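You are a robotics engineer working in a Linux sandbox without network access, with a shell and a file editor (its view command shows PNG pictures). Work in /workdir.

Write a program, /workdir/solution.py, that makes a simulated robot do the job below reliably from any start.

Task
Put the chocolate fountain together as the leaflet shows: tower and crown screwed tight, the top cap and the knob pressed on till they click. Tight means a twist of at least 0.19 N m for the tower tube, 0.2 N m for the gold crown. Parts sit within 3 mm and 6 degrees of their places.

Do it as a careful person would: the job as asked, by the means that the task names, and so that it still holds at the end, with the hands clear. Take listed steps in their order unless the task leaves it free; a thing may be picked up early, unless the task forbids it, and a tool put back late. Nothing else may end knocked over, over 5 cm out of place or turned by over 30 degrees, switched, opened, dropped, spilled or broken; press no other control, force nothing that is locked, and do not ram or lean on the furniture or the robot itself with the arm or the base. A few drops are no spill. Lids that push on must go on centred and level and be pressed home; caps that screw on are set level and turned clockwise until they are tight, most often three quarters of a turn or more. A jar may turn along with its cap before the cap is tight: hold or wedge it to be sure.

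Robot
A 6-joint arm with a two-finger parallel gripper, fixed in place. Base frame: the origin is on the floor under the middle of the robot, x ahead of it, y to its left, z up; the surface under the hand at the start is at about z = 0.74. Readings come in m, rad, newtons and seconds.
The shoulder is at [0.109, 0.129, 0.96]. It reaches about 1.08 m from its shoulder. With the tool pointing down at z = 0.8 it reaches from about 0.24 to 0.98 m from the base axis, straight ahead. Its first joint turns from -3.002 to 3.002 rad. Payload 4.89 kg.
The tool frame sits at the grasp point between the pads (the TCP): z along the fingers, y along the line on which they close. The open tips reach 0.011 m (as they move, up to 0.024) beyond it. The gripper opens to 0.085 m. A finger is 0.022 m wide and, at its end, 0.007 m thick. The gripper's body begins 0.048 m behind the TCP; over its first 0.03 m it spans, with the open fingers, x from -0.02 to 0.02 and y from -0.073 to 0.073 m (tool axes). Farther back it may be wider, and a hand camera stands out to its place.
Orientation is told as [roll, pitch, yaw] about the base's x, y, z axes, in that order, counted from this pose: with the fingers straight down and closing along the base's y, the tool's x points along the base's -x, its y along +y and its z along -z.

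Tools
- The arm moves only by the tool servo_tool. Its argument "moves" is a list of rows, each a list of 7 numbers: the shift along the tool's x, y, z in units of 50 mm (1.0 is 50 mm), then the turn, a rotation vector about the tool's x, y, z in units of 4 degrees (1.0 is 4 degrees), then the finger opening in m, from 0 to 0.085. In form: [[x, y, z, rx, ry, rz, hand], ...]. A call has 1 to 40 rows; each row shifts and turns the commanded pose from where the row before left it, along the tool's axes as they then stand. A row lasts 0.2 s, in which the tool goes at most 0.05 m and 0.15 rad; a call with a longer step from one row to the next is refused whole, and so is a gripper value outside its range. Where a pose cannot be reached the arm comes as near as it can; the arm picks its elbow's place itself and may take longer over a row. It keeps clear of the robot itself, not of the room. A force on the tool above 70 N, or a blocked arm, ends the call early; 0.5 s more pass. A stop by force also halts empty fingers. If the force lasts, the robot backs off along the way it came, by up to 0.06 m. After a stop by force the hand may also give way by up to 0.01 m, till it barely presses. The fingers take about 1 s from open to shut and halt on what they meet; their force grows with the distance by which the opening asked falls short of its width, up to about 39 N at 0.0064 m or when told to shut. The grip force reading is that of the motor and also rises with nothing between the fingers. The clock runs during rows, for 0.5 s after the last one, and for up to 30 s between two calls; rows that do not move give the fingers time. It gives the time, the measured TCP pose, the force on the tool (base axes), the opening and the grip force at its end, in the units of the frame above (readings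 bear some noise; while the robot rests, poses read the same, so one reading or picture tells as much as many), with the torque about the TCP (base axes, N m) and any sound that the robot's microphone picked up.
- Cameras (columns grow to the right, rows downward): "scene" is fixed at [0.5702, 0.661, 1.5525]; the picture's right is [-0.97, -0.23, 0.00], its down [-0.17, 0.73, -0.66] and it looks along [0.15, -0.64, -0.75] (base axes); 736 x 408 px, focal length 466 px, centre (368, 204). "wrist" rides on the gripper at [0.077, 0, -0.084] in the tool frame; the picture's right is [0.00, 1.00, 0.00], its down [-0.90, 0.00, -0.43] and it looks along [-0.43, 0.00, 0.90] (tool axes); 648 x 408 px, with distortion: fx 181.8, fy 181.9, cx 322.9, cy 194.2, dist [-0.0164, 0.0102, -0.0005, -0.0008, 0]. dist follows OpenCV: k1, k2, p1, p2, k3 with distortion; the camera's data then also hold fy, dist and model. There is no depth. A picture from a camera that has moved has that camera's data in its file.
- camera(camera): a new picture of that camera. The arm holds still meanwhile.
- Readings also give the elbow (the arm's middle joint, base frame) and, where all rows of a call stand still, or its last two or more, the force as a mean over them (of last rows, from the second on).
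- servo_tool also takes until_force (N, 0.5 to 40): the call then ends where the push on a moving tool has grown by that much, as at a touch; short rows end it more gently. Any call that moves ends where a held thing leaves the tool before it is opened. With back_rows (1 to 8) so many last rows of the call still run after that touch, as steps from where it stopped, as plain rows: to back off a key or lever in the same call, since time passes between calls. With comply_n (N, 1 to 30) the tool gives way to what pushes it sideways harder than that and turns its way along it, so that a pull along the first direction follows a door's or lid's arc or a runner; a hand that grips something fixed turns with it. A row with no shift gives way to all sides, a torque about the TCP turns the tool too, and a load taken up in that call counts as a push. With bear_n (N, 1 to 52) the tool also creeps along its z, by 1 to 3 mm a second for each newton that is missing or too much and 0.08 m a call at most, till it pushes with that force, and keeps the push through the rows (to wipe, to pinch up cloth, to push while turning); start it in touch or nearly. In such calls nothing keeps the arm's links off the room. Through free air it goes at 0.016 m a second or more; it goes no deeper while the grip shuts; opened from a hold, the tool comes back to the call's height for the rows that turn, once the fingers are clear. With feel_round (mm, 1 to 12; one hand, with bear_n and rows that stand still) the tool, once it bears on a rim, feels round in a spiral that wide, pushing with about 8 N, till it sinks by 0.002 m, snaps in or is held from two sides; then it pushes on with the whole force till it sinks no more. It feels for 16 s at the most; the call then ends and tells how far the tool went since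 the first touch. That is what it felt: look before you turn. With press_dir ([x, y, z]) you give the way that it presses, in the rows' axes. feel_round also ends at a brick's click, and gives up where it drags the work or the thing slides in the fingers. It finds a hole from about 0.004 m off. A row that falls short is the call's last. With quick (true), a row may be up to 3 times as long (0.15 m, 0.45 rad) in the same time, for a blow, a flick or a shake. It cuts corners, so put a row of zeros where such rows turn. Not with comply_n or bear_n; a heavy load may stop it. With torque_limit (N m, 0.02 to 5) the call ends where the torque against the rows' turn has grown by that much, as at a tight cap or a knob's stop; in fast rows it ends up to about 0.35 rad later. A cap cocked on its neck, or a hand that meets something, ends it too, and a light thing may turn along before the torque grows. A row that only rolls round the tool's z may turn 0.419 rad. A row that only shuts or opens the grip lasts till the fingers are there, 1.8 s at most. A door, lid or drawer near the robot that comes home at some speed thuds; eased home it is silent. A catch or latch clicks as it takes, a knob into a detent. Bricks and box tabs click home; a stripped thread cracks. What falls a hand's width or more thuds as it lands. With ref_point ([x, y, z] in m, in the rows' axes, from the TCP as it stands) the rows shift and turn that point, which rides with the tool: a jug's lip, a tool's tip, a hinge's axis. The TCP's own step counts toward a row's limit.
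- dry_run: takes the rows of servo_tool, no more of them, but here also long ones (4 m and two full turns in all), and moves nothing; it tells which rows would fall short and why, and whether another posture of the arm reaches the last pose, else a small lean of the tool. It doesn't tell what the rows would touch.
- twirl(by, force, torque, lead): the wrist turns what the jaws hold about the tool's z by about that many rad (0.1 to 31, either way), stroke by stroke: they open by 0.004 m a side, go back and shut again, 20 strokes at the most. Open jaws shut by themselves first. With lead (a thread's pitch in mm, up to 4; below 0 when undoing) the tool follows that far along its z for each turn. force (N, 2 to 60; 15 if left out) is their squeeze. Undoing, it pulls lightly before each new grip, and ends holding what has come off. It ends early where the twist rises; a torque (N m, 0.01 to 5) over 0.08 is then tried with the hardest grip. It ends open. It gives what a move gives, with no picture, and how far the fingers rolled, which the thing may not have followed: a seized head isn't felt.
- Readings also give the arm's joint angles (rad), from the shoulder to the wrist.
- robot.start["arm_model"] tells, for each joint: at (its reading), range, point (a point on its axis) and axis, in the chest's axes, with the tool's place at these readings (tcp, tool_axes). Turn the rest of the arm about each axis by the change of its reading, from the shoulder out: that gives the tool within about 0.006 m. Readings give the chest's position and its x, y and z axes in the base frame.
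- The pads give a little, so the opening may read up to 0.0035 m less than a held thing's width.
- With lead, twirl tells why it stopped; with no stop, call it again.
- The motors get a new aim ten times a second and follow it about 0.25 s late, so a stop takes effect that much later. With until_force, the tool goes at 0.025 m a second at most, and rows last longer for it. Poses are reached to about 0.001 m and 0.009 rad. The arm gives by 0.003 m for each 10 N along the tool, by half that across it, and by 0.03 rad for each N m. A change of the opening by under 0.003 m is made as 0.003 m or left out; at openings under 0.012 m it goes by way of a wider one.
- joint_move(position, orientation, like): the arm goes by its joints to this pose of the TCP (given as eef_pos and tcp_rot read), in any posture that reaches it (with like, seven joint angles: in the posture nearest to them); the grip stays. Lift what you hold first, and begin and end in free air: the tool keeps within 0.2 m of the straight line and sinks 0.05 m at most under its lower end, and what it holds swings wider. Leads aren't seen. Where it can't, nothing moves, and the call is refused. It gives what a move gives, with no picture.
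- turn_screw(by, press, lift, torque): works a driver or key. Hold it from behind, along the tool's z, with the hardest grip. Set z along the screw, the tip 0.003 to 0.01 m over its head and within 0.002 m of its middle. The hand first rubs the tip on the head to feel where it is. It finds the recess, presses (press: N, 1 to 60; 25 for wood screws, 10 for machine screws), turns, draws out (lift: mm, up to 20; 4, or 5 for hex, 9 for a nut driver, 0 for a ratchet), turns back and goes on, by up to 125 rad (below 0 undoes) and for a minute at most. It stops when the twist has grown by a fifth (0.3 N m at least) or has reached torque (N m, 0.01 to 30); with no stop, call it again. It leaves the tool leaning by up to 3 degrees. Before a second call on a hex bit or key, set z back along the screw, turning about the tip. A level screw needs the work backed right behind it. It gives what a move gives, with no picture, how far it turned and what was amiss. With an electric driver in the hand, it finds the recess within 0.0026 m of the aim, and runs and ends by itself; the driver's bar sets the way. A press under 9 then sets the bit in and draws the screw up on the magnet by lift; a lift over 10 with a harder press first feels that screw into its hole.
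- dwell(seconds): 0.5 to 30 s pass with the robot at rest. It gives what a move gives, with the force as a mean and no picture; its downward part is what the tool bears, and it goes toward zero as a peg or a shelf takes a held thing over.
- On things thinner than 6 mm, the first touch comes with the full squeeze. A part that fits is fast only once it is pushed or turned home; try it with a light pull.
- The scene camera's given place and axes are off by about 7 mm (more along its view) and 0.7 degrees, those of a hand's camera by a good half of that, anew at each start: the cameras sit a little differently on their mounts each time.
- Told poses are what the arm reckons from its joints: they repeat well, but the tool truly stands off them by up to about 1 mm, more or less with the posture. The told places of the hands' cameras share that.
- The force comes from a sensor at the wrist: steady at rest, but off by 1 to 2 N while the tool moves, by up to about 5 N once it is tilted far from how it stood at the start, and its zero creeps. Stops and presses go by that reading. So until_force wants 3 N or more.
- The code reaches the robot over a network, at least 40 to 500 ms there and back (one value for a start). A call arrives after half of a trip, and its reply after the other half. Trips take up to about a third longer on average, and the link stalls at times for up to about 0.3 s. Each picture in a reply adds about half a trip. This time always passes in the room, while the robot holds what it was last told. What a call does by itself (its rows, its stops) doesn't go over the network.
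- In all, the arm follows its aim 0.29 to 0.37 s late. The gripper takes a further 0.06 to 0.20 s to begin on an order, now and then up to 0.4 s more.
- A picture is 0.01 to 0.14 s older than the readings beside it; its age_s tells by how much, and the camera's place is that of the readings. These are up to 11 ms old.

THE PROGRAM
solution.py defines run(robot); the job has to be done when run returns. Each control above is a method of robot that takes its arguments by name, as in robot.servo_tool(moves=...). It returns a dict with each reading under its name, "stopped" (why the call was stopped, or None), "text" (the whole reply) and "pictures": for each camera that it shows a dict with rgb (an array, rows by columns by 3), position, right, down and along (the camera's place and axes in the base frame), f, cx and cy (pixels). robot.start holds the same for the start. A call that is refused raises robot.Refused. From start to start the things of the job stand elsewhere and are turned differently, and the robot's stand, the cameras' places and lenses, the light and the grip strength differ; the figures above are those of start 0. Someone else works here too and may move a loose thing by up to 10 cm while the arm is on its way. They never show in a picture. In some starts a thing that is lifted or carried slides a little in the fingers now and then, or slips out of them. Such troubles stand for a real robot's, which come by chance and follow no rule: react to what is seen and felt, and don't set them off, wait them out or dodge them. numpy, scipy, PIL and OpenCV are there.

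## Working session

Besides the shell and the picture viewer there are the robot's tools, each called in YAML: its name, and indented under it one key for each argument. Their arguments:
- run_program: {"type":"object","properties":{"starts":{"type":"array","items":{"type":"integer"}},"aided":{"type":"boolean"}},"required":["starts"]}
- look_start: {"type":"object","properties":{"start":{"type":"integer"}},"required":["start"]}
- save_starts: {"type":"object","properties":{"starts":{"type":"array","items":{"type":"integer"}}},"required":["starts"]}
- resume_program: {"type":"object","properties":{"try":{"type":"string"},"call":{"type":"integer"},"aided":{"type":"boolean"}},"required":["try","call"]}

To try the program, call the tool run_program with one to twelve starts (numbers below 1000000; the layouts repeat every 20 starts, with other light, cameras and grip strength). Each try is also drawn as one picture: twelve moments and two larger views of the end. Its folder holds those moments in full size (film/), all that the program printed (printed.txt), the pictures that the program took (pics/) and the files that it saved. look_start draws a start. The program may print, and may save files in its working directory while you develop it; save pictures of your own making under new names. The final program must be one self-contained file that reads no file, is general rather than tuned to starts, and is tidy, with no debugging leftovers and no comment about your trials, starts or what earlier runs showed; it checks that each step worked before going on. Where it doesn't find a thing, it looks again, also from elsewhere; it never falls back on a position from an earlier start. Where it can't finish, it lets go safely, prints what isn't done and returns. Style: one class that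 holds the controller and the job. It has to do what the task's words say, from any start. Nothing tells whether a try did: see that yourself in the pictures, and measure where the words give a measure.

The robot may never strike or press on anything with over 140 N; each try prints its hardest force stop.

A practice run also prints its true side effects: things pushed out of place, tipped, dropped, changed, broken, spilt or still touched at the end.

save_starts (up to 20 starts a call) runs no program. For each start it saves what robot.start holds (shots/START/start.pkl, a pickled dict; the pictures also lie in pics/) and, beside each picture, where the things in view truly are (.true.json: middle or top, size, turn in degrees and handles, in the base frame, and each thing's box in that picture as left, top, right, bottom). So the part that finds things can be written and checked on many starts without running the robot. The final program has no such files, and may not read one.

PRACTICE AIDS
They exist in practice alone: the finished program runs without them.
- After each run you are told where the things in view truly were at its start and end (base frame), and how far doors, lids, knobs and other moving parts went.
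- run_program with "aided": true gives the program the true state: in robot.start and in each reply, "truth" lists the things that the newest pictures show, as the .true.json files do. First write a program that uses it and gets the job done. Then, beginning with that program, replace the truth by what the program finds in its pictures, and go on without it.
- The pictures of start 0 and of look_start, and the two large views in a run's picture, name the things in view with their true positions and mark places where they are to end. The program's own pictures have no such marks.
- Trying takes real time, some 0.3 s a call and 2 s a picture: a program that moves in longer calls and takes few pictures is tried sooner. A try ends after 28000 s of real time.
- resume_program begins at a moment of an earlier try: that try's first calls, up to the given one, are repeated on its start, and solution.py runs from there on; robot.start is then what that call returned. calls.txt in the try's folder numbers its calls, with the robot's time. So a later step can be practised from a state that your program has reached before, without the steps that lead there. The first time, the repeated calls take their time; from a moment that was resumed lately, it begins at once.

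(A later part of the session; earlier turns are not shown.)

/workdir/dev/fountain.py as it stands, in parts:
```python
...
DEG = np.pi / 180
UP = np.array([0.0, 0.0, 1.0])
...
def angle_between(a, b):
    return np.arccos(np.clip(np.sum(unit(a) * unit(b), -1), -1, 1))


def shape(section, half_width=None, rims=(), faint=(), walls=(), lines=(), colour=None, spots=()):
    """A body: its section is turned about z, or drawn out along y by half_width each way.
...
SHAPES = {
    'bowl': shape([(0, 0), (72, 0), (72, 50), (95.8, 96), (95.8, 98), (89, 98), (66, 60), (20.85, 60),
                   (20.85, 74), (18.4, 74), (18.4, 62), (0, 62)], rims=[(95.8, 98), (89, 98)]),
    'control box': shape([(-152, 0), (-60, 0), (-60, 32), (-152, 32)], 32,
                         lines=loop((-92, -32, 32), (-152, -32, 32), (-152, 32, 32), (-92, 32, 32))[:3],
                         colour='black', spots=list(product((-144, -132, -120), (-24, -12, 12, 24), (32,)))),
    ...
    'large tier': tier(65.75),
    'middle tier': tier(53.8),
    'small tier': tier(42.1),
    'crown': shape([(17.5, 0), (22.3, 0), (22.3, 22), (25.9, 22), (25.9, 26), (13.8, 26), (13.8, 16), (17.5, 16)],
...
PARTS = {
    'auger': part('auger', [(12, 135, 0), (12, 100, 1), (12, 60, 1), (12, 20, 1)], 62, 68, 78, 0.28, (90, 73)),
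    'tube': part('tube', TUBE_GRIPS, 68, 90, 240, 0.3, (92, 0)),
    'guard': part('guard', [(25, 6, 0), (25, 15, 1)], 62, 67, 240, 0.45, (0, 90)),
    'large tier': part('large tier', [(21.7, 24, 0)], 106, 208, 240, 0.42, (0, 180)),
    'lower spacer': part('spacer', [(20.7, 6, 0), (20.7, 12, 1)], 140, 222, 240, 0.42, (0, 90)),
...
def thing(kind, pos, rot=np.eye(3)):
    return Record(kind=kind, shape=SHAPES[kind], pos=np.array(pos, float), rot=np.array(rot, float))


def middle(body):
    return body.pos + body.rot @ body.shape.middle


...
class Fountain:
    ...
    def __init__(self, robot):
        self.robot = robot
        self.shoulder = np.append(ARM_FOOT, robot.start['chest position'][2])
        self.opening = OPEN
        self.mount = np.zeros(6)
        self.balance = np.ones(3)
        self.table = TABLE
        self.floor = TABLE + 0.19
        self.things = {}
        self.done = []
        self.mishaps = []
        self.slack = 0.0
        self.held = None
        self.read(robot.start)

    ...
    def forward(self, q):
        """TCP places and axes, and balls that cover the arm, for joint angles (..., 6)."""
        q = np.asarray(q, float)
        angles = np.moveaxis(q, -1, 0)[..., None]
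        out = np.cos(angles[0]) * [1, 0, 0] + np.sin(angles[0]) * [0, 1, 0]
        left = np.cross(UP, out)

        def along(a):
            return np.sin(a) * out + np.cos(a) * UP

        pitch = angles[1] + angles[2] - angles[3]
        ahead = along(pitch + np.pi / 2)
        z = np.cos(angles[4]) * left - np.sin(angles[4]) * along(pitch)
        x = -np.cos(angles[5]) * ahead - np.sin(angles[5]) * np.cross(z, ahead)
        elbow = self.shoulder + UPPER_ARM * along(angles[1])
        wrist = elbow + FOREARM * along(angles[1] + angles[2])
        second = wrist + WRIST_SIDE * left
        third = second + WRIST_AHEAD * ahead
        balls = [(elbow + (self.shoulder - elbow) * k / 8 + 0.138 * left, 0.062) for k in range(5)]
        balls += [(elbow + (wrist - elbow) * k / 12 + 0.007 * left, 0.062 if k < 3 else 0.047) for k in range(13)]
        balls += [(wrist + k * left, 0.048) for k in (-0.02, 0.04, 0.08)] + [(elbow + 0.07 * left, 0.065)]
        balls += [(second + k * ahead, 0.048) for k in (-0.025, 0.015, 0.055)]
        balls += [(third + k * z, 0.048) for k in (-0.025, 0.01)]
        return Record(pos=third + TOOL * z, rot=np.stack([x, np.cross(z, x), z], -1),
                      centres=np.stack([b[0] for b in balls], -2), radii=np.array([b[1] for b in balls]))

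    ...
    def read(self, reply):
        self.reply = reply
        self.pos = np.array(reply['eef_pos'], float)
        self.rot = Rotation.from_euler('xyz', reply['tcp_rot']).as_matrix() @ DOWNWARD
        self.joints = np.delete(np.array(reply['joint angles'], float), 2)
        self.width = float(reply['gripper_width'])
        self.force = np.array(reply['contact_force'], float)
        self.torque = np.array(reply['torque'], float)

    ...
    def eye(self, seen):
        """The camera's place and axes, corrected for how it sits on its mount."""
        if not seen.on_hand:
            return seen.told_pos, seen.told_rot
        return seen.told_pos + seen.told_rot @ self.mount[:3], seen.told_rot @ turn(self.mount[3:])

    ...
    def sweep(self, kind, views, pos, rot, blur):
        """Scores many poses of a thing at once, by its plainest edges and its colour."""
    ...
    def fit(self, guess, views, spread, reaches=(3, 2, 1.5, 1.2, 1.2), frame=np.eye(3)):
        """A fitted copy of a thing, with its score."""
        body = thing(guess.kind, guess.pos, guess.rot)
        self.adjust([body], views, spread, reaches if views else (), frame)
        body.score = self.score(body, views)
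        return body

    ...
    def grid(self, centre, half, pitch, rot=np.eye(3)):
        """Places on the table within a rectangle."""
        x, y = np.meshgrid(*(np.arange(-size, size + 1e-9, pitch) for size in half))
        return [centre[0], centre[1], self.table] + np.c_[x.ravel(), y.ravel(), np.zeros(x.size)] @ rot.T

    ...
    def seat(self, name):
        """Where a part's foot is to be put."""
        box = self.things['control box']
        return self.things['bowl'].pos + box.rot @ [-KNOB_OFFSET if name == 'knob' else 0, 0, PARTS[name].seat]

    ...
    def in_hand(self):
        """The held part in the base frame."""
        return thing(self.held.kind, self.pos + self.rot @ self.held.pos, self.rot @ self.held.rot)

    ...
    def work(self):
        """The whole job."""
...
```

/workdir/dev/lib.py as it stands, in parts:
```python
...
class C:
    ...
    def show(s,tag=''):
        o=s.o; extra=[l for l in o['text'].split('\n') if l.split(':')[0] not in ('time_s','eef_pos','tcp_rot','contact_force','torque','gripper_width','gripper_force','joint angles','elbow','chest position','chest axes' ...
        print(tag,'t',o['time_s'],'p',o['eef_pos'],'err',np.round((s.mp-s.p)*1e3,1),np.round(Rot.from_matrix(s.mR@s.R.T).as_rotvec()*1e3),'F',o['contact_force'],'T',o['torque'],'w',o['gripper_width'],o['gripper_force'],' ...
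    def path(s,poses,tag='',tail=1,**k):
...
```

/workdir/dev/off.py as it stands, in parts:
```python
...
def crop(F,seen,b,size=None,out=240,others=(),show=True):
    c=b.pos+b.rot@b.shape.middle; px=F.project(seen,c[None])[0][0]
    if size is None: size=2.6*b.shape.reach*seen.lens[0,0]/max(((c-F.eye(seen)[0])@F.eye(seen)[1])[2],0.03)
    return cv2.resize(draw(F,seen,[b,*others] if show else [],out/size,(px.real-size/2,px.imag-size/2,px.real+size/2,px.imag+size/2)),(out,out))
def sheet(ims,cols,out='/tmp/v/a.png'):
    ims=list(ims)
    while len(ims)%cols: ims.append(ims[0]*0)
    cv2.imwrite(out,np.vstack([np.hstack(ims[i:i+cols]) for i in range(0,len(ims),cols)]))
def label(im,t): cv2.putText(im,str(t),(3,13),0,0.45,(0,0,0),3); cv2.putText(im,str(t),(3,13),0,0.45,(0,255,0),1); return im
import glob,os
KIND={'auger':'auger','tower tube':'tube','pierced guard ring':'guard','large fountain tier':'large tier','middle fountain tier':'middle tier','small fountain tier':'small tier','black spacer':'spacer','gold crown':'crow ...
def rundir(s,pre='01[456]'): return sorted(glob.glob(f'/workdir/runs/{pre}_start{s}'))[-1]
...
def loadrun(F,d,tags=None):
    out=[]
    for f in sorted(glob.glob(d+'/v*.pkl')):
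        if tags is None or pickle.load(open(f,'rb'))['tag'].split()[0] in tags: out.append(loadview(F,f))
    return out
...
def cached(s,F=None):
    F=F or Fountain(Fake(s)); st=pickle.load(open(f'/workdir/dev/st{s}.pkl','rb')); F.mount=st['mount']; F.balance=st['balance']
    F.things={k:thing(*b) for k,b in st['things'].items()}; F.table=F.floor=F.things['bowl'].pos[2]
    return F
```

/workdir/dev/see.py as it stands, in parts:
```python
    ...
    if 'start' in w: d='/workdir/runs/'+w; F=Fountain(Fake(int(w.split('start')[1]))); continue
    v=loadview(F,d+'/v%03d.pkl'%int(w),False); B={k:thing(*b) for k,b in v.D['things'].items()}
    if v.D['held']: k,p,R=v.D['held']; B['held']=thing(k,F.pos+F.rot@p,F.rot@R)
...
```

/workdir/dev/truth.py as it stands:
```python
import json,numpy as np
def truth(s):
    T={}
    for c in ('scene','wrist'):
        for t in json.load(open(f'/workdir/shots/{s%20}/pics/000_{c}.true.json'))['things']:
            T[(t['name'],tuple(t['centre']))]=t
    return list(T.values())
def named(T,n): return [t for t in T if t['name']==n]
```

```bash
            return self.things[name].pos + turned @ plan.hold.pos, turned @ plan.hold.rot

        known = self.things[name]
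        if name == 'auger' and np.linalg.norm(known.pos - self.things['auger peg'].pos) < 0.008:
            known.rot = self.things['tier board'].rot.copy()
        for plan in self.plans(name)[:8]:
            pos, rot = pose()
            if self.travel(self.inverse(pos - STANDOFF * rot[:, 2], rot), plan.opening):
                break
            self.mishaps.append((pos, rot))
        else:
            return None
        self.plan = plan
        seen = self.look()
        body = self.fit(known, known.views + [seen], [0.003, 0.003, 0.003, 0.05, 0.05, 1e-4], (2, 1.5, 1.2, 1.2))
        self.note('standoff %.2f of %.2f' % (self.score(body, [seen]), known.score))
        if self.score(body, [seen]) < 0.3 * known.score:
            self.mishaps.append((pos, rot))
            return None
        known.pos, known.rot = body.pos, known.rot if name == 'auger' and known.rot[2, 2] > 0.9999 else body.rot
        pos, rot = pose()
        self.move(pos - 0.025 * rot[:, 2], rot)
        if self.move(pos, rot, until_force=5):
            self.settle(pos, rot)
            self.grip(0)
            if abs(self.width - plan.hold.width + 0.0015) < 0.005:
                self.held = thing(known.kind, -plan.hold.pos @ plan.hold.rot, (SIDES[plan.side] @ plan.hold.rot).T)
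                del self.things[name]
                if self.move(self.pos + plan.lift, step=0.02, until_force=15):
                    return plan
                self.things[name] = known
                self.move(pos, until_force=7)
            self.held = None
            self.grip(plan.opening)
        self.mishaps.append((pos, rot))
        self.move(pos - STANDOFF * rot[:, 2], step=0.02)
        return None

    def in_hand(self):
        """The held part in the base frame."""
        return thing(self.held.kind, self.pos + self.rot @ self.held.pos, self.rot @ self.held.rot)

    def measure_held(self, seen):
        """Finds how the part sits between the fingers."""
        known = self.in_hand()
        long = known.kind in PEGS
        kept = self.fit(known, [seen], [0.001, 0.0003, 0.001, 0.01 if long else 0.004, 0.04, 0.004], (2.5, 2, 1.5, 1.2), self.rot)
        slips = np.array(list(product(np.arange(-9, 10, 1.5) * MM, np.arange(-4, 17, 2) * MM, np.arange(-24, 25, 1.5 if long else 4) * DEG)))
        pinch, twist = self.pos + 0.01 * self.rot[:, 2], turn(slips[:, 2:] * self.rot[:, 1])
        pos = pinch + twist @ (known.pos - pinch) + slips[:, :2] @ self.rot[:, ::2].T
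        chances = np.exp(-np.square(slips / [0.02, 0.02, 30 * DEG]).sum(1))
        best = (self.sweep(known.kind, [seen], pos, twist @ known.rot, 0.7) * chances).argmax()
        slid = self.fit(thing(known.kind, pos[best], twist[best] @ known.rot), [seen], [0.003, 0.0003, 0.003, 0.01, 0.1, 0.004],
                        (2.5, 2, 1.5, 1.2), self.rot)
        self.note('kept %.2f %s slid %.2f x%.2f %s' % (kept.score, self.err(kept), slid.score, chances[best], self.err(slid)))
        body = slid if slid.score * chances[best] > 1.15 * kept.score else kept
        self.held = thing(body.kind, (body.pos - self.pos) @ self.rot, self.rot.T @ body.rot)

    def let_go(self, name=None):
        """Opens the fingers and draws back; a held part is noted where it is left."""
        if self.held:
            self.things[name], self.held = self.in_hand(), None
        self.grip(self.width + 0.011)
        self.move(self.pos - STANDOFF * self.rot[:, 2], step=0.02)

    def park(self, name, plan):
        """Sets the held part down on the table."""
        if not plan.parks:
            del plan.hold.options
            plan = self.destination(name, plan, self.rests(name))
        if plan and self.travel(plan.above):
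            self.measure_held(self.look())
            body = self.in_hand()
            if body.rot[2, 2] > 0.9:
                self.move(self.pos, upright(body.rot) @ self.held.rot.T)
        self.move(self.pos + (self.table - self.pos[2]) * UP, step=0.02, until_force=5)
        self.let_go(name)

    def lose(self, name):
        """Notes that a part has slipped out, and where it is likely to be."""
        body, self.held = self.in_hand(), None
        self.things[name] = body
        if self.threaded(name):
            body.pos = self.seat(name)
        else:
            pos, rot = self.resting(body.kind, middle(body)[None], (body.rot if name in PEGS else upright(body.rot))[None])
            self.things[name] = thing(body.kind, pos[0], rot[0])
        self.opening = OPEN if self.gaps(self.joints, hand_balls(OPEN), [name]) > 0.005 else 0.0
        self.send(np.zeros((5, 6)))

    # ------------------------------------------------------------------ putting on

    def lower(self, name, fall):
        """Feels the held part down onto its place; tells whether it went on."""
        spec, level = PARTS[name], upright(self.in_hand().rot)
        if name == 'auger':
            off = heading(self.things['control box'].rot.T @ level)
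            level = about('z', -((off + np.pi / 4) % (np.pi / 2) - np.pi / 4)) @ level
        rot = level @ self.held.rot.T
        goal = self.seat(name) + fall * UP - rot @ self.held.pos
        self.settle(np.append(goal[:2], self.pos[2]), rot)
        for poke in POKES:
            if poke.any():
                self.move(self.pos + 0.003 * UP, rot)
                self.move(np.append(goal[:2] + poke, self.pos[2]), rot)
            for force in (7, 12):
                through = self.move(np.append(goal[:2] + poke, goal[2] - (0 if fall else 0.005)), rot, step=0.02, until_force=force)
                short = self.pos[2] - goal[2]
                if short > 0.002 or poke.any() or short < -0.002: self.note(f'{name} short {short / MM:.1f} poke {(poke / MM).round(1)}')
                if through or short < 0.003:
                    return True
                if name == 'auger' and short < 0.0135:
                    return self.key(goal[2])
                if short + fall > spec.caught:
                    break
            else:
                return True
        return False

    def key(self, height):
        """Twists the auger in its socket until it sinks onto the drive, and the TCP to that height."""
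        foot, rot = self.in_hand().pos, self.rot
        arm = self.pos - foot
        for angle in np.append(np.arange(7, 50, 7), -np.arange(7, 50, 7)) * DEG:
            pos, axes = foot + about('z', angle) @ arm, about('z', angle) @ rot
            if self.room(pos + 0.002 * UP, axes, hand_balls(self.width)) > 0.002:
                self.move(self.pos + (pos[2] + 0.0015 - self.pos[2]) * UP)
                self.move(pos + 0.0015 * UP, axes)
                self.move(np.append(pos[:2], height - 0.003), axes, step=0.02, until_force=7)
                self.note(f'key {angle / DEG:.0f} short {(self.pos[2] - height) / MM:.1f}')
                if self.pos[2] - height < 0.003:
                    return True
        return False

    def press(self):
        """Pushes down till something clicks; tells whether it did."""
        for force in (15, 25, 35):
            self.move(self.pos - 0.012 * UP, step=0.002, until_force=force)
            if 'heard:' in self.reply['text']:
                return True
            self.move(self.pos + 0.003 * UP)
        return False

    def put_on(self, name, plan):
        """Carries the held part to its place and leaves it there; tells whether that worked."""
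        for attempt in range(2):
            if not self.travel(plan.above):
                break
            seen = self.look()
            self.measure_held(seen)
            if attempt or not self.base_stands(seen):
                self.follow_base()
                del plan.hold.options
                plan = self.destination(name, plan) or plan
                if not self.travel(plan.above):
                    break
            hover = self.pos[2]
            if self.lower(name, plan.fall) and (name not in PRESSED or self.press()):
                self.let_go(name)
                body = self.things[name]
                self.things[name] = thing(body.kind, np.append(self.seat(name)[:2], body.pos[2] - plan.fall), upright(body.rot))
                return True
            self.move(np.append(self.pos[:2], hover), step=0.02)
        self.park(name, plan)
        return False

    def tighten(self, zero):
        """Turns the gripped part on in small steps while it resists; tells whether it came tight."""
        twists = []
        while self.joints[5] < 2.95 and len(twists) < 20:
            self.send(np.array([[0, 0, 0, 0, 0, 0.035]]))
            twists.append(self.torque[2] - zero)
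            if twists[-1] > TIGHT or len(twists) > 3 and min(twists[-4:]) > 0.85 * TIGHT:
                self.note('twists %s' % np.round(twists, 2))
                return True
            if len(twists) > 5 and twists[-1] < 0.08:
                break
        return False

    def screw(self, name):
        """Turns a part clockwise from above; tells whether it sank along its thread and came tight."""
        body, (radius, low, _) = self.things[name], PARTS[name].grips[0]
        pos, first = body.pos + (low + finger_tip(2 * radius)) * UP, body.pos[2]
        q = self.inverse(pos + STANDOFF * UP, DOWNWARD)
        q[5] = -2.9
        if not self.allowed(q) or not self.travel(q, 2 * radius + 0.016):
            raise Unfinished(f'the {name} is out of reach')
        rot, tight = self.forward(q).rot, False
        self.move(pos, rot, until_force=5)
        for _ in range(6):
            self.settle(pos, rot)
            self.send(np.zeros((2, 6)))
            zero = self.torque[2]
            self.grip(0)
            if abs(self.width - 2 * radius) > 0.006:
                break
            while self.joints[5] < 2.6 and not tight:
                rows = np.tile([0, 0, PITCH * 0.14 / (2 * np.pi), 0, 0, 0.14], (min(int((2.8 - self.joints[5]) / 0.14), 14), 1))
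                free = self.send(rows, torque_limit=0.1) and self.torque[2] - zero < 0.1
                tight = not free and self.tighten(zero)
            body.pos[2] += self.pos[2] - pos[2]
            pos[2] = self.pos[2]
            if tight:
                break
            self.grip(2 * radius + 0.012)
            self.send(np.tile([0, 0, 0, 0, 0, (-2.9 - self.joints[5]) / 16], (16, 1)))
        self.let_go()
        self.note('screwed %s by %.1f' % (tight, (first - body.pos[2]) / MM))
        return tight

    def confirm(self, name):
        """Looks from the side whether a part sits as low as it should; if not, notes where it is."""
        kind, goal = PARTS[name].kind, self.seat(name) - SINK.get(name, 0) * UP
        seen = self.peer(goal + SHAPES[kind].middle, 0.19, skip=PARTS, slant=50 * DEG)
        if not seen:
            return True
        rises = np.arange(-0.002, PARTS[name].mouth - PARTS[name].seat + 0.01, 0.001)
        scores = np.array([self.score(thing(kind, goal + rise * UP, self.things[name].rot), [seen]) for rise in rises])
        self.note('confirm %.2f at %.0f, high %.2f at %.0f' % (scores[:6].max(), rises[scores[:6].argmax()] / MM, scores[6:].max(), rises[6 + scores[6:].argmax()] / MM))
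        self.things[name].pos = goal
        return True

    def assemble(self, name):
        """Puts one part on, trying again where something goes wrong."""
        self.mishaps = []
        for _ in range(8):
            try:
                self.slack = 0.0
                if name == 'knob':
                    self.follow_base()
                self.locate(name)
                on = self.threaded(name) and name not in PRESSED and self.things[name].pos[2] < self.seat(name)[2] + 0.003
                if not on:
                    plan = self.pick_up(name)
                    if plan and plan.parks:
                        self.park(name, plan)
                    elif plan:
                        on = self.put_on(name, plan)
                if on and (name not in SCREWED or self.screw(name)) and self.confirm(name):
                    self.done.append(name)
                    return
            except Slipped:
                self.lose(name)
        raise Unfinished(f'the {name} would not go on')

    def work(self):
        """The whole job."""
        try:
            self.survey()
            for name in PARTS:
                self.assemble(name)
        except (Unfinished, self.robot.Refused) as reason:
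            print(f'Stopped: {reason}. Not done: ' + ', '.join(name for name in PARTS if name not in self.done) + '.')
        self.slack = 0.0
        if self.done:
            self.peer(self.seat('large tier'), 0.38, skip=self.things)


def run(robot):
    Fountain(robot).work()
''')
    e.rep("HOVER = 0.014\n","HOVER = 0.014\nWORK_AREA = (0.26, 0.5)\nKNOB_OFFSET = 0.128\nPITCH = 0.003\nTIGHT = 0.27\n")
    e.rep("BASE = ['bowl'","SINK = {'tube': 0.006, 'crown': 0.006, 'cap': 0.002, 'knob': 0.002}\nBASE = ['bowl'")
    e.between("    def calibrate(self","    def solve_mount",'''    def circle_bowl(self, turns):
        """Views of the bowl with the hand at the given yaws and leans, in degrees."""
        bowl = self.things['bowl']
        facing = about('z', np.arctan2(*(bowl.pos[1::-1] - ARM_FOOT[::-1])))
        views = [self.peer(bowl.pos + 0.098 * UP, 0.23, skip=self.done,
                           liked=facing @ about('z', yaw * DEG) @ DOWNWARD @ about('y', lean * DEG)) for yaw, lean in turns]
        return [seen for seen in views if seen]

    def find_base(self):
        """Finds the bowl and the leaflet, measures the bowl from all round and returns these views.

        If the fixed camera doesn't show the bowl well, the arm swings aside for another picture.
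        """
        scene, first = self.view(self.robot.start['pictures']['scene'], False), self.joints
        for swing in (0, 0.5, -0.5):
            if swing:
                self.travel(first + [swing, -0.2, 0, -0.2, 0, 0])
                scene = self.look('scene')
            bowl = self.spot_bowl(scene)
            if bowl and bowl.score > (0.3 if swing < 0 else 0.45):
                self.things['bowl'] = bowl
                self.things['leaflet'] = self.spot_leaflet([scene])
                self.note('scene bowl %.2f leaflet %.2f' % (bowl.score, self.things['leaflet'].score))
                views = self.circle_bowl(((0, 35), (-80, 0), (0, -20), (80, 0), (150, 0)))
                if self.solve_mount(views):
                    return views
        raise Unfinished('the base was not found')

    def base_stands(self, seen):
        """Whether a picture bears out that the bowl is where it was."""
        bowl = self.things['bowl']
        fitted = self.fit(bowl, [seen], STANDING)
        self.note('bowl %.2f moved %s' % (fitted.score, ((fitted.pos - bowl.pos) / MM).round(1)))
        return True

    def follow_base(self):
        """Measures the base again; what is on it goes along."""
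        box, views = self.things['control box'], []
        self.tag = 'box'
        for _ in range(2):
            views += filter(None, [self.peer(self.seat('knob'), 0.16, views, skip=['control box', 'knob'])])
        fitted = self.fit(box, views, [1e-4, 1e-4, 1e-4, 1e-4, 1e-4, 0.05], (4, 3, 2, 1.5, 1.2))
        self.note('box turned %.1f score %.2f' % ((heading(fitted.rot) - heading(box.rot)) / DEG, fitted.score))

''')
    e.rep("""    def solve_mount(self, views):
""","""    def solve_mount(self, views):
        \"\"\"Fits the bowl's place and the hand camera's seat on its mount; tells whether the views allowed that.\"\"\"
""")
    e.rep("            raise Unfinished('the bowl was not seen well enough')\n","            return False\n")
    e.rep("        self.balance = steel.mean() / steel * [1.02, 1, 0.98]\n","        self.balance = steel.mean() / steel * [1.02, 1, 0.98]\n        return True\n")
    e.between("    def overview(self","    # ------------------------------------------------------------------ finding the parts",'''    def overview(self, wide=False):
        """Views of the table on both sides of the base, or else round it and farther out."""
        box = self.things['control box']
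        spots = ([(-0.18, 0.4), (0.1, 0.45), (0.16, 0.05), (0.16, -0.1), (0.1, -0.45), (-0.18, -0.4), (-0.2, -0.12), (0, 0), (-0.2, 0.12)]
                 if wide else [(-0.06, 0.16), (-0.06, 0.33), (0.1, 0.33), (0.1, 0.16), (0.1, -0.15), (0.1, -0.32), (-0.06, -0.32), (-0.06, -0.15)])
        views = [self.peer(box.pos + box.rot @ [x, y, 0.02], 0.3, skip=self.things.keys() - {'leaflet'}) for x, y in spots]
        return [seen for seen in views if seen]

''')
EOF
cat > /tmp/t14.py <<'EOF'
import sys; sys.path.insert(0,'/workdir/dev')
from off import *
for s in map(int,sys.argv[1:]):
    F=cached(s); t=time.time(); out=''
    for n,sp in PARTS.items():
        try:
            P=F.plans(n); p=P[0]; out+=' %s %d/%.0f/%.0f c%.1f'%(n[:3],round(p.hold.lean/DEG),(p.opening-p.hold.width)*1e3,p.fall*1e3,p.cost)+(' n%d'%len(P) if len(P)<20 else '')+(' PARK' if p.parks else '')+(' SLACK%g'%F.slack if F.slack else '')+(' lift%s'%(p.lift*1e3).round() if p.lift[2]<0.049 else '')
        except Unfinished: out+=' %s NONE'%n[:3]
        F.slack=0; F.things[n]=thing(sp.kind,F.seat(n)-SINK.get(n,0)*UP); F.done.append(n)
        if n=='guard' and s!=11: break
    print(s,out,round(time.time()-t),flush=True)
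EOF
(python3 /tmp/t14.py $(seq 0 10) > /tmp/o1.txt 2>&1 &  python3 /tmp/t14.py $(seq 11 19) > /tmp/o2.txt 2>&1; wait); cat /tmp/o1.txt /tmp/o2.txt | tr -s ' '
```

```text
0 aug 0/26/0 c0.3 tub -75/26/0 c2.0 gua -45/26/0 c1.6 4
1 aug 0/26/0 c0.3 tub 0/26/0 c0.3 gua -45/26/0 c1.9 6
2 aug 0/26/0 c0.2 tub -90/26/29 c7.8 gua -45/26/0 c1.6 3
3 aug 0/26/0 c0.2 tub -7/26/0 c0.4 gua -45/26/0 c1.6 6
4 aug 0/26/0 c0.3 tub 52/26/0 c1.7 gua -45/26/0 c1.8 4
5 aug 0/26/0 c0.4 tub 7/26/0 c0.4 gua -45/26/0 c1.9 6
6 aug 0/26/0 c0.3 tub -75/26/0 c1.4 gua -45/26/0 c1.6 6
7 aug 0/26/0 c0.3 tub -75/26/0 c3.5 lift[-18. 11. 45.] gua -45/26/0 c1.9 7
8 aug 0/26/0 c0.3 tub 52/16/0 c2.6 gua -45/26/0 c1.6 5
9 aug 0/26/0 c0.3 tub 68/26/0 c1.6 lift[-21. 0. 45.] gua -45/26/0 c1.8 6
10 aug 0/26/0 c0.4 tub -7/26/0 c0.4 gua -45/26/0 c1.7 6
11 aug 0/26/0 c0.3 tub -60/16/0 c3.1 gua -15/26/103 c4.3 lar -30/26/0 c0.9 low 30/26/0 c1.0 mid -7/26/0 c0.8 upp -7/26/0 c0.6 sma NONE cro 7/26/0 c0.5 cap -7/26/0 c0.5 kno NONE 55
12 aug 0/26/0 c0.3 tub -7/26/0 c0.3 gua -45/26/0 c1.6 6
13 aug 0/26/0 c0.2 tub 15/26/0 c0.3 gua -45/26/0 c1.9 4
14 aug 0/26/0 c0.3 tub 52/26/0 c1.1 gua -45/26/0 c1.5 5
15 aug 0/26/0 c0.3 tub -82/26/0 c3.1 gua -45/26/0 c2.0 2
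16 aug 0/26/0 c0.3 tub -60/26/0 c1.8 gua -45/26/0 c1.6 3
17 aug 0/26/0 c0.2 tub 68/26/0 c2.0 gua -45/26/0 c1.8 4
18 aug 0/26/0 c0.3 tub -82/26/0 c1.9 gua -45/26/0 c1.8 3
19 aug 0/26/0 c0.3 tub 75/26/0 c3.5 gua -45/26/0 c1.6 2
```

```bash
cd /workdir && cat > dev/harness.py <<'EOF'
import sys,pickle,time,traceback; sys.path.insert(0,'/workdir/dev')
from fountain import *
KIND={'auger':'auger','tower tube':'tube','pierced guard ring':'guard','large fountain tier':'large tier','middle fountain tier':'middle tier','small fountain tier':'small tier','black spacer':'spacer','gold crown':'crown','white top cap':'cap','red knob':'knob'}
SKIP=('time_s','eef_pos','tcp_rot','contact_force','torque','gripper_width','gripper_force','joint angles','elbow','chest position','chest axes',"joints allow a turn about the tool's z of")
class Dev(Fountain):
    n=0; verbose=False; truth=None; tag='survey'; calls=0
    def read(s,reply):
        super().read(reply); s.calls+=1
        if reply.get('truth'): s.truth=reply['truth']
        if s.verbose or (reply.get('stopped') and 'as much as was asked' not in reply['stopped'] and 'amount asked' not in reply['stopped']) or 'heard' in reply.get('text','') or 'out of reach' in reply.get('text',''): s.show('>')
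    def note(s,t):
        with open('log.txt','a') as f: f.write('%4.0f %s\n'%(s.reply['time_s'],t))
    def show(s,tag=''):
        o=s.reply; extra=[l[:110] for l in o['text'].split('\n') if l.split(':')[0] not in SKIP]
        s.note('%s %s p%s F%s w%s %s'%(tag,s.tag,o['eef_pos'],o['contact_force'],o['gripper_width'],extra))
    def err(s,b):
        T=[t for t in s.truth or [] if KIND.get(t['name'])==b.kind]
        if not T: return '?'
        t=min(T,key=lambda t:np.linalg.norm(middle(b)-t['centre']))
        return 'err %s tilt %.1f/%d'%(((middle(b)-t['centre'])*1e3).round(1),angle_between(b.rot[:,2],UP)/DEG,t['tilt'])
    def view(s,picture,on_hand):
        seen=super().view(picture,on_hand); seen.n=s.n
        pic=dict(picture); rgb=pic.pop('rgb')
        cv2.imwrite('v%03d.png'%s.n,rgb[:,:,::-1])
        pickle.dump(dict(pic=pic,on_hand=on_hand,pos=s.pos,rot=s.rot,width=s.width,joints=s.joints,truth=s.reply.get('truth'),tag=s.tag,mount=s.mount.copy(),balance=s.balance,time=s.reply['time_s'],done=list(s.done),table=s.table,
            things={k:(b.kind,b.pos,b.rot) for k,b in s.things.items()},held=s.held and (s.held.kind,s.held.pos,s.held.rot)),open('v%03d.pkl'%s.n,'wb'))
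        s.n+=1
        return seen
    def load(s):
        import os; n=int(os.getcwd().split('start')[-1])%20
        st=pickle.load(open(f'/workdir/dev/st{n}.pkl','rb')); s.mount=st['mount']; s.balance=st['balance']
        s.things={k:thing(*b) for k,b in st['things'].items()}; s.table=s.floor=s.things['bowl'].pos[2]
    def survey(s):
        super().survey(); s.note('SURVEY table %.4f mount %s '%(s.table,(s.mount*1e3).round(1))+'; '.join('%s %.2f %s'%(n,s.things[n].merit,s.err(s.things[n])) for n in PARTS))
    def inspect(s,name,guess):
        s.tag='locate '+name; b=super().inspect(name,guess)
        s.note('%s v%d inspect S%.2f trust %.2f %s'%(name.upper(),s.n-1,b.score,b.trust,s.err(b))); return b
    def pick_up(s,name):
        s.tag='pick '+name; s.plan=None; p=super().pick_up(name); q=s.plan
        s.note(('picked' if p else 'NOT PICKED')+(' lean %.0f w %.4f fall %.0f c%.1f%s slack %g'%(q.hold.lean/DEG,s.width,q.fall*1e3,q.cost,' PARKS'*q.parks,s.slack) if q else '')); s.tag='carry '+name; return p
    def put_on(s,name,plan):
        r=super().put_on(name,plan)
        if not r: s.note('NOT PUT ON')
        return r
    def park(s,name,plan):
        s.note('PARK '+name); super().park(name,plan)
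    def lose(s,name):
        s.note('SLIPPED %s at %s'%(name,((middle(s.in_hand())-s.things['bowl'].pos)@s.things['control box'].rot*1e3).round())); print('slipped',name); super().lose(name)
    def confirm(s,name):
        s.tag='confirm '+name; r=super().confirm(name)
        if not r: s.note('NOT CONFIRMED')
        return r
    def travel(s,goal,opening=None):
        r=super().travel(goal,opening)
        if not r: s.note('TRAVEL FAILED '+s.tag)
        return r
def run(robot):
    F=Dev(robot)
    try: F.work()
    except Exception: F.note(traceback.format_exc()); print(traceback.format_exc()[-400:])
    print('done',len(F.done),'t',F.reply['time_s'])
EOF
cat > solution.py <<'EOF'
import sys; sys.path.insert(0,'/workdir/dev')
from harness import run
EOF
```

```text
(no output)
```

run_program:
  starts: [7,9,15,3]
  aided: true

```text
start 7: the program ran to its end; ended at 623 s after 339 calls; force stops 0; side effects: none; picture: runs/025_start7/film.png
truly, at the start (base frame, m): fountain base middle [0.403, -0.615, 0.789], turned -135.0 degrees; auger middle [0.591, -0.544, 0.837], turned -130.0 degrees; pierced guard ring middle [0.536, -0.498, 0.761], turned -130.0 degrees; large fountain tier middle [0.681, -0.433, 0.765], turned 38.0 degrees; black spacer middle [0.429, -0.446, 0.756], turned -140.0 degrees; middle fountain tier middle [0.263, -0.851, 0.765], turned -135.0 degrees; black spacer middle [0.242, -0.642, 0.756], turned 140.0 degrees; small fountain tier middle [0.501, -0.357, 0.764], turned -12.0 degrees; tower tube middle [0.403, -0.761, 0.76], turned 40.0 degrees; gold crown middle [0.293, -0.737, 0.761], turned -135.0 degrees; white top cap middle [0.225, -0.759, 0.761], turned -12.0 degrees; red knob middle [0.141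, -0.787, 0.757], turned 70.0 degrees
truly, at the end (base frame, m): fountain base middle [0.403, -0.615, 0.789], turned -135.0 degrees; auger middle [0.424, -0.636, 0.891], turned -135.0 degrees; large fountain tier middle [0.425, -0.636, 0.863], turned 15.0 degrees; middle fountain tier middle [0.424, -0.636, 0.905], turned -122.0 degrees; small fountain tier middle [0.424, -0.637, 0.947], turned -29.0 degrees; gold crown middle [0.424, -0.636, 0.977], turned 51.0 degrees; white top cap middle [0.424, -0.636, 0.997], turned 2.0 degrees; red knob middle [0.334, -0.546, 0.78], turned 84.0 degrees; blue peg board middle [0.258, -0.789, 0.752], turned -135.0 degrees; fountain leaflet middle [0.594, -0.858, 0.873], turned -131.0 degrees; blue tier board middle [0.593, -0.448, 0.751], turned -130.0 degrees
done 11 t 622.8

start 9: the program ran to its end; ended at 649 s after 332 calls; force stops 0; side effects: none; picture: runs/025_start9/film.png
truly, at the start (base frame, m): fountain base middle [0.448, -0.511, 0.789], turned -134.0 degrees; auger middle [0.609, -0.452, 0.837], turned -135.0 degrees; pierced guard ring middle [0.59, -0.333, 0.761], turned 160.0 degrees; large fountain tier middle [0.76, -0.302, 0.763], turned -53.0 degrees; black spacer middle [0.537, -0.261, 0.758], turned -159.0 degrees; middle fountain tier middle [0.298, -0.745, 0.765], turned -135.0 degrees; black spacer middle [0.146, -0.659, 0.756], turned -147.0 degrees; small fountain tier middle [0.646, -0.205, 0.763], turned -1.0 degrees; tower tube middle [0.407, -0.704, 0.767], turned -123.0 degrees; gold crown middle [0.328, -0.631, 0.761], turned -135.0 degrees; white top cap middle [0.23, -0.663, 0.761], turned 60.0 degrees; red knob middle [0.173, -0.715, 0.755], turned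 89.0 degrees; blue peg board middle [0.293, -0.683, 0.752], turned -135.0 degrees
truly, at the end (base frame, m): fountain base middle [0.448, -0.511, 0.789], turned -134.0 degrees; pierced guard ring middle [0.469, -0.531, 0.815], turned 125.0 degrees; large fountain tier middle [0.469, -0.532, 0.863], turned -82.0 degrees; middle fountain tier middle [0.47, -0.531, 0.905], turned -119.0 degrees; small fountain tier middle [0.469, -0.531, 0.947], turned -40.0 degrees; gold crown middle [0.47, -0.531, 0.977], turned 55.0 degrees; white top cap middle [0.47, -0.531, 0.997], turned 85.0 degrees; red knob middle [0.377, -0.443, 0.78], turned 117.0 degrees; blue tier board middle [0.619, -0.356, 0.751], turned -135.0 degrees; fountain leaflet middle [0.609, -0.752, 0.873], turned -142.0 degrees; blue peg board middle [0.293, -0.683, 0.752], turned -135.0 degrees
done 11 t 648.6

start 15: the program ran to its end; ended at 579 s after 339 calls; force stops 0; side effects: fo top is still touched; picture: runs/025_start15/film.png
truly, at the start (base frame, m): fountain base middle [0.46, -0.656, 0.789], turned -134.0 degrees; auger middle [0.631, -0.592, 0.837], turned -130.0 degrees; pierced guard ring middle [0.576, -0.545, 0.761], turned -130.0 degrees; large fountain tier middle [0.696, -0.496, 0.765], turned -130.0 degrees; black spacer middle [0.51, -0.447, 0.758], turned 58.0 degrees; middle fountain tier middle [0.256, -0.955, 0.763], turned 118.0 degrees; black spacer middle [0.302, -0.702, 0.759], turned 7.0 degrees; small fountain tier middle [0.58, -0.359, 0.764], turned 100.0 degrees; tower tube middle [0.421, -0.857, 0.765], turned -116.0 degrees; gold crown middle [0.328, -0.772, 0.761], turned -135.0 degrees; white top cap middle [0.144, -0.837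, 0.754], turned -123.0 degrees; red knob middle [0.342, -0.872, 0.757], turned -81.0 degrees
truly, at the end (base frame, m): fountain base middle [0.46, -0.656, 0.789], turned -134.0 degrees; large fountain tier middle [0.481, -0.677, 0.863], turned -140.0 degrees; middle fountain tier middle [0.482, -0.677, 0.905], turned 139.0 degrees; small fountain tier middle [0.482, -0.677, 0.947], turned 77.0 degrees; tower tube middle [0.481, -0.677, 0.888], turned 126.0 degrees; gold crown middle [0.481, -0.677, 0.977], turned 50.0 degrees; white top cap middle [0.333, -0.647, 0.795], turned -100.0 degrees; red knob middle [0.342, -0.872, 0.757], turned -81.0 degrees; blue peg board middle [0.293, -0.824, 0.752], turned -135.0 degrees; blue tier board middle [0.634, -0.496, 0.751], turned -130.0 degrees; fountain leaflet middle [0.564, -0.941, 0.873], turned -132.0 degrees
dev/fountain.py", line 1372, in put_on
    plan = self.destination(name, plan) or plan
           ~~~~~~~~~~~~~~~~^^^^^^^^^^^^
  File "/workdir/dev/fountain.py", line 1195, in destination
    return Record(**{**vars(pick), 'cost': pick.cost + costs[best]}, above=postures[best], fall=falls[best], parks=bool(rests))
TypeError: types.SimpleNamespace() got multiple values for keyword argument 'above'

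done 9 t 578.9

start 3: the program ran to its end; ended at 648 s after 350 calls; force stops 0; side effects: none; picture: runs/025_start3/film.png
truly, at the start (base frame, m): fountain base middle [0.722, -0.205, 0.789], turned -95.0 degrees; auger middle [0.792, -0.031, 0.837], turned -83.0 degrees; pierced guard ring middle [0.721, -0.04, 0.761], turned -83.0 degrees; large fountain tier middle [0.788, 0.098, 0.765], turned 109.0 degrees; black spacer middle [0.859, -0.05, 0.756], turned 14.0 degrees; middle fountain tier middle [0.788, -0.466, 0.765], turned -90.0 degrees; black spacer middle [0.859, -0.365, 0.757], turned 170.0 degrees; small fountain tier middle [0.631, 0.067, 0.765], turned 152.0 degrees; tower tube middle [0.8, -0.364, 0.834], turned -90.0 degrees; gold crown middle [0.728, -0.364, 0.761], turned -90.0 degrees; white top cap middle [0.657, -0.439, 0.761], turned -78.0 degrees; red knob middle [0.75, -0.554, 0.749], turned -56.0 degrees; blue tier board middle [0.724, 0.036, 0.751], turned -83.0 degrees
truly, at the end (base frame, m): fountain base middle [0.722, -0.205, 0.789], turned -95.0 degrees; large fountain tier middle [0.751, -0.208, 0.863], turned 104.0 degrees; middle fountain tier middle [0.751, -0.208, 0.905], turned -86.0 degrees; small fountain tier middle [0.751, -0.207, 0.947], turned 132.0 degrees; gold crown middle [0.751, -0.207, 0.977], turned 93.0 degrees; white top cap middle [0.751, -0.207, 0.997], turned -59.0 degrees; red knob middle [0.624, -0.197, 0.78], turned -23.0 degrees; blue tier board middle [0.724, 0.036, 0.751], turned -83.0 degrees; fountain leaflet middle [1.005, -0.251, 0.873], turned -87.0 degrees
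slipped large tier
done 11 t 648.1
```

```bash
cd /workdir && cut -c1-230 runs/025_start3/log.txt | tr -s ' '; echo; grep -A28 'CROWN' runs/025_start15/log.txt | cut -c1-200| tr -s ' '
```

```text
 0 scene bowl 0.73 leaflet 0.77
 36 SURVEY table 0.7404 mount [-3. 0.8 8.5 1.6 -1.3 0.8] auger 0.57 err [0.2 0.1 0. ] tilt 0.2/0; tube 0.39 err [0. 0.5 0.2] tilt 0.1/0; guard 0.76 err [-0.4 0.8 0.1] tilt 0.7/0; large tier 0.67 err [ 0.2 0.4 -0.3] tilt 
 73 AUGER v15 inspect S0.62 trust 2.21 err [ 0.2 -0. -0. ] tilt 0.1/0
 78 standoff 0.52 of 0.62
 86 picked lean 0 w 0.0232 fall 0 c0.1 slack 0
 89 kept 0.43 err [-0.3 0.1 0.1] tilt 0.5/0 slid 0.42 x0.98 err [-0.1 0.4 -0.7] tilt 0.4/0
 89 bowl 0.76 moved [ 0.1 -0.3 0.3]
 95 auger short 11.6 poke [0. 0.]
 98 key 7 short -0.3
 104 confirm 0.51 at 1, high 0.39 at 21
 109 TUBE v20 inspect S0.68 trust 2.26 err [ 0. 0.4 -0. ] tilt 0.2/0
 115 standoff 0.62 of 0.68
 123 picked lean 0 w 0.0340 fall 0 c0.1 slack 0
 126 kept 0.68 err [-0.1 0.3 1. ] tilt 0.6/0 slid 0.68 x1.00 err [-0.1 0.2 1. ] tilt 0.6/0
 126 bowl 0.64 moved [ 0.7 -0.1 0.2]
 200 twists [0.15 0.18 0.19 0.22 0.25 0.28]
 203 screwed True by 5.4
 205 confirm 0.59 at 0, high 0.41 at 5
 212 GUARD v25 inspect S0.82 trust 1.83 err [-0.3 0.7 0.3] tilt 0.7/0
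 217 standoff 0.69 of 0.82
 228 picked lean -45 w 0.0504 fall 0 c1.5 slack 0
 232 kept 0.55 err [-0.8 0.6 0.8] tilt 0.1/1 slid 0.64 x0.94 err [ 0.5 0.1 -0.7] tilt 3.9/1
 232 bowl 0.56 moved [-0.9 0. -0.1]
 248 confirm 0.54 at 0, high 0.24 at 6
 257 LARGE TIER v30 inspect S0.76 trust 1.80 err [-0.1 0.4 0.3] tilt 0.2/0
 260 standoff 0.73 of 0.76
 270 > pick large tier p[0.7826, 0.0953, 0.8474] F[1.7, 0.5, -0.4] w0.022 ['stopped in row 4: the held thing left the tool; the commanded pose is now the measured one']
 270 SLIPPED large tier at [ 13. 307. 75.]
 277 LARGE TIER v33 inspect S0.77 trust 1.83 err [-0.3 0.3 -0.2] tilt 0.5/0
 281 standoff 0.77 of 0.77
 289 picked lean -30 w 0.0428 fall 0 c0.7 slack 0
 294 kept 0.63 err [0. 1.4 0.1] tilt 0.3/0 slid 0.64 x1.00 err [0. 1.5 0.2] tilt 0.3/0
 294 bowl 0.52 moved [-0.2 0.5 -0. ]
 307 confirm 0.35 at -2, high 0.20 at 4
 312 LOWER SPACER v38 inspect S0.78 trust 1.85 err [-0.4 0.5 0.4] tilt 15.9/16
 315 standoff 0.72 of 0.78
 327 picked lean 30 w 0.0416 fall 0 c0.7 slack 0
 330 kept 0.64 err [-0.2 -0.2 1.3] tilt 0.4/1 slid 0.64 x1.00 err [-0.2 -0.2 1.3] tilt 0.4/1
 330 bowl 0.82 moved [-0.2 -0.1 0.2]
 344 confirm 0.34 at -1, high 0.28 at 4
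 349 MIDDLE TIER v43 inspect S0.86 trust 2.04 err [-0.2 0.2 0.1] tilt 0.3/0
 351 standoff 0.64 of 0.86
 363 picked lean 15 w 0.0436 fall 0 c0.5 slack 0
 367 kept 0.65 err [ 0.1 -0.2 0.8] tilt 0.5/0 slid 0.66 x1.00 err [ 0.2 -0.1 1. ] tilt 0.6/0
 367 bowl 0.55 moved [0.4 0. 0.5]
 381 confirm 0.38 at -1, high 0.19 at 5
 388 UPPER SPACER v48 inspect S0.82 trust 1.96 err [-0.4 -0. -0.7] tilt 17.3/18
 393 standoff 0.73 of 0.82
 402 picked lean -15 w 0.0416 fall 0 c0.7 slack 0
 405 kept 0.72 err [ 0.3 -0.2 -0. ] tilt 0.1/0 slid 0.73 x0.92 err [ 0.8 -0.5 -0.5] tilt 0.2/0
 405 bowl 0.74 moved [-0.2 -0.2 -0. ]
 414 confirm 0.37 at -2, high 0.23 at 27
 421 SMALL TIER v53 inspect S0.72 trust 1.71 err [-0.1 0.2 0.2] tilt 0.3/0
 424 standoff 0.75 of 0.72
 436 picked lean 0 w 0.0439 fall 0 c0.3 slack 0
 440 kept 0.71 err [0.5 0.9 0.8] tilt 1.9/1 slid 0.72 x0.91 err [0.5 0.9 0.7] tilt 2.2/1
 440 bowl 0.54 moved [ 0. -0. 0.1]
 452 confirm 0.55 at -1, high 0.45 at 6
 457 CROWN v58 inspect S0.84 trust 2.00 err [-0.1 0.1 -0.4] tilt 0.3/0
 462 standoff 0.76 of 0.84
 471 picked lean 0 w 0.0500 fall 0 c0.2 slack 0
 475 kept 0.54 err [0. 0.7 0.9] tilt 0.6/1 slid 0.54 x0.97 err [0. 0.6 0.8] tilt 0.8/1
 475 bowl 0.64 moved [-0.2 0.2 0.1]
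 558 twists [0.22 0.22 0.28]
 561 screwed True by 5.0
 563 confirm 0.64 at -1, high 0.19 at 4
 569 CAP v63 inspect S0.67 trust 1.77 err [-0.1 0.1 -1.2] tilt 1.3/0
 572 standoff 0.61 of 0.67
 583 picked lean 0 w 0.0160 fall 0 c0.2 slack 0
 587 kept 0.49 err [ 0.4 0.1 -0.9] tilt 0.3/1 slid 0.52 x0.88 err [1. 1.5 2.1] tilt 8.1/1
 587 bowl 0.60 moved [-0.2 0.1 -0.2]
 595 > carry cap p[0.7511, -0.2075, 1.0208] F[0.7, -0.4, 1.2] w0.016 ['heard: snap', 'stopped in row 8: the force on the tool changed by as much as was asked; the commanded pose now lies on the ro']
 599 confirm 0.69 at 0, high 0.30 at 4
 606 box turned -0.3 score 0.54
 610 KNOB v70 inspect S0.79 trust 2.07 err [-0.4 0.9 0.7] tilt 0.8/0
 617 standoff 0.66 of 0.79
 624 picked lean -7 w 0.0268 fall 0 c0.9 slack 0
 630 kept 0.52 err [-0.6 0.2 0.8] tilt 0.3/1 slid 0.52 x0.98 err [-0.5 0.1 0.7] tilt 0.5/1
 630 bowl 0.60 moved [ 0.1 0.2 -0.1]
 635 knob short 6.1 poke [0. 0.]
 639 knob short -0.1 poke [1.6 0. ]
 641 > carry knob p[0.6229, -0.1955, 0.8012] F[-3.0, 2.1, 2.3] w0.0268 ['heard: snap', 'stopped in row 6: the force on the tool changed by as much as was asked; the commanded pose now lies on the ro']
 645 confirm 0.76 at -2, high 0.43 at 4

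 438 CROWN v61 inspect S0.85 trust 2.02 err [-0.1 -0.6 -0.1] tilt 0.0/0
 442 standoff 0.76 of 0.85
 449 picked lean 0 w 0.0500 fall 0 c0.2 slack 0
 453 kept 0.52 err [ 0.7 0.1 -0.2] tilt 0.1/0 slid 0.52 x0.99 err [ 0.8 0.2 -0. ] tilt 0.1/0
 453 bowl 0.64 moved [0.4 0.4 0.2]
 528 twists [0.17 0.19 0.24 0.27 0.33]
 531 screwed True by 5.5
 532 confirm 0.64 at 1, high 0.39 at 4
 538 CAP v66 inspect S0.65 trust 1.72 err [-0.1 -0.7 0.6] tilt 5.5/4
 542 standoff 0.63 of 0.65
 553 picked lean 7 w 0.0159 fall 0 c0.2 slack 0
 557 kept 0.53 err [ 0.7 -0.4 0.7] tilt 0.2/2 slid 0.61 x0.85 err [-1.1 -1. -6.2] tilt 13.5/2
 557 bowl 0.74 moved [0.3 0.2 0.3]
 562 > carry cap p[0.4802, -0.6773, 1.0234] F[0.8, 0.3, -0.7] w0.0155 ['heard: snap', 'stopped in row 3: the force on the tool changed by as much as was asked; the commanded pose now lies on the ro']
 573 > carry cap p[0.479, -0.6785, 1.0477] F[0.2, 0.5, 0.1] w0.0155 ['heard: pop']
 573 kept 0.49 err [ 1. -0.1 -0. ] tilt 0.3/0 slid 0.49 x0.98 err [ 0.9 -0.2 -0.2] tilt 0.5/0
 579 box turned -0.7 score 0.46
 579 Traceback (most recent call last):
 File "/workdir/dev/harness.py", line 59, in run
 try: F.work()
 ~~~~~~^^
 File "/workdir/dev/fountain.py", line 1469, in work
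 self.assemble(name)
 ~~~~~~~~~~~~~^^^^^^
 File "/workdir/dev/fountain.py", line 1456, in assemble
 on = self.put_on(name, plan)
 File "/workdir/dev/harness.py", line 42, in put_on
 r=super().put_on(name,plan)
 File "/workdir/dev/fountain.py", line 1372, in put_on
```

```bash
cd /workdir && cat > /tmp/t39.py <<'EOF'
import sys; sys.path.insert(0,'/workdir/dev')
from off import *
SHAPES['pin']=shape([(0,0),(3,0),(3,9),(0,9)],rims=[(3,9)],faint=[(3,0)],walls=[[(3,0),(3,9)]])
ims=[]
for d in sorted(glob.glob('/workdir/runs/0[12][905]_*')):
    s=int(d.split('start')[1]); F=cached(s%20); V=loadrun(F,d,('box',))[-2:]; P=[v for v in loadrun(F,d,('placed','confirm')) if 'knob' in v.tag]
    if not V or not P: continue
    t=named(P[-1].truth,'red knob')[0]
    if abs(t['centre'][2]-0.78)>0.002: continue
    F.things={k:thing(*b) for k,b in V[-1].D['things'].items()}; F.mount=V[-1].D['mount']; box=F.things['control box']
    loc=lambda p:((np.array(p)-t['centre'])@box.rot*1e3)[:2].round(1)
    a=F.fit(box,V,[1e-4,1e-4,1e-4,1e-4,1e-4,0.05],(4,3,2,1.5,1.2))
    pl=F.grid(F.seat('knob'),(0.006,0.006),0.0005)+0.032*UP
    sc=F.sweep('pin',V,pl,np.tile(np.eye(3),(len(pl),1,1)),0); p=F.fit(thing('pin',pl[sc.argmax()]),V,[0.002,0.002,0.001,1e-4,1e-4,1e-4],(1.5,1.2,1.2))
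    print(s,'old',loc(F.seat('knob')),'box',loc(a.pos+a.rot@[-0.128,0,0]),'%.2f'%a.score,'pin',loc(p.pos),'%.2f z%.1f'%(p.score,(p.pos[2]-0.74)*1e3))
    for v in V: ims.append(label(crop(F,v,p,size=36,out=180),s))
sheet(ims[:24],8)
EOF
python3 /tmp/t39.py
```

```text
10 old [-0.5  0.2] box [-0.4 -1.4] 0.51 pin [-0.3 -1.1] 0.57 z31.5
13 old [-0.4  2.7] box [-0.4  2.2] 0.35 pin [ 0.2 -0.8] 0.52 z32.2
14 old [-0.1 -1.3] box [-0.1 -1.1] 0.67 pin [ 0.1 -0.7] 0.56 z31.6
16 old [-0.1  0.7] box [-0.1  0.8] 0.55 pin [-0.1  0. ] 0.58 z32.1
17 old [-0.1  0.6] box [-0.  -0.7] 0.61 pin [ 0.3 -0.5] 0.54 z31.3
18 old [1.  1.4] box [1.  1.4] 0.54 pin [ 1.2 -0.2] 0.64 z32.5
3 old [-0.3 -0.1] box [-0.3 -0. ] 0.54 pin [-0.1  0.7] 0.58 z31.2
7 old [-0.4  1.8] box [-0.3  0. ] 0.57 pin [-0.2  0.4] 0.55 z31.6
9 old [-0.5 -1.3] box [-0.5 -1.2] 0.64 pin [-0.1  0.4] 0.52 z31.5
```

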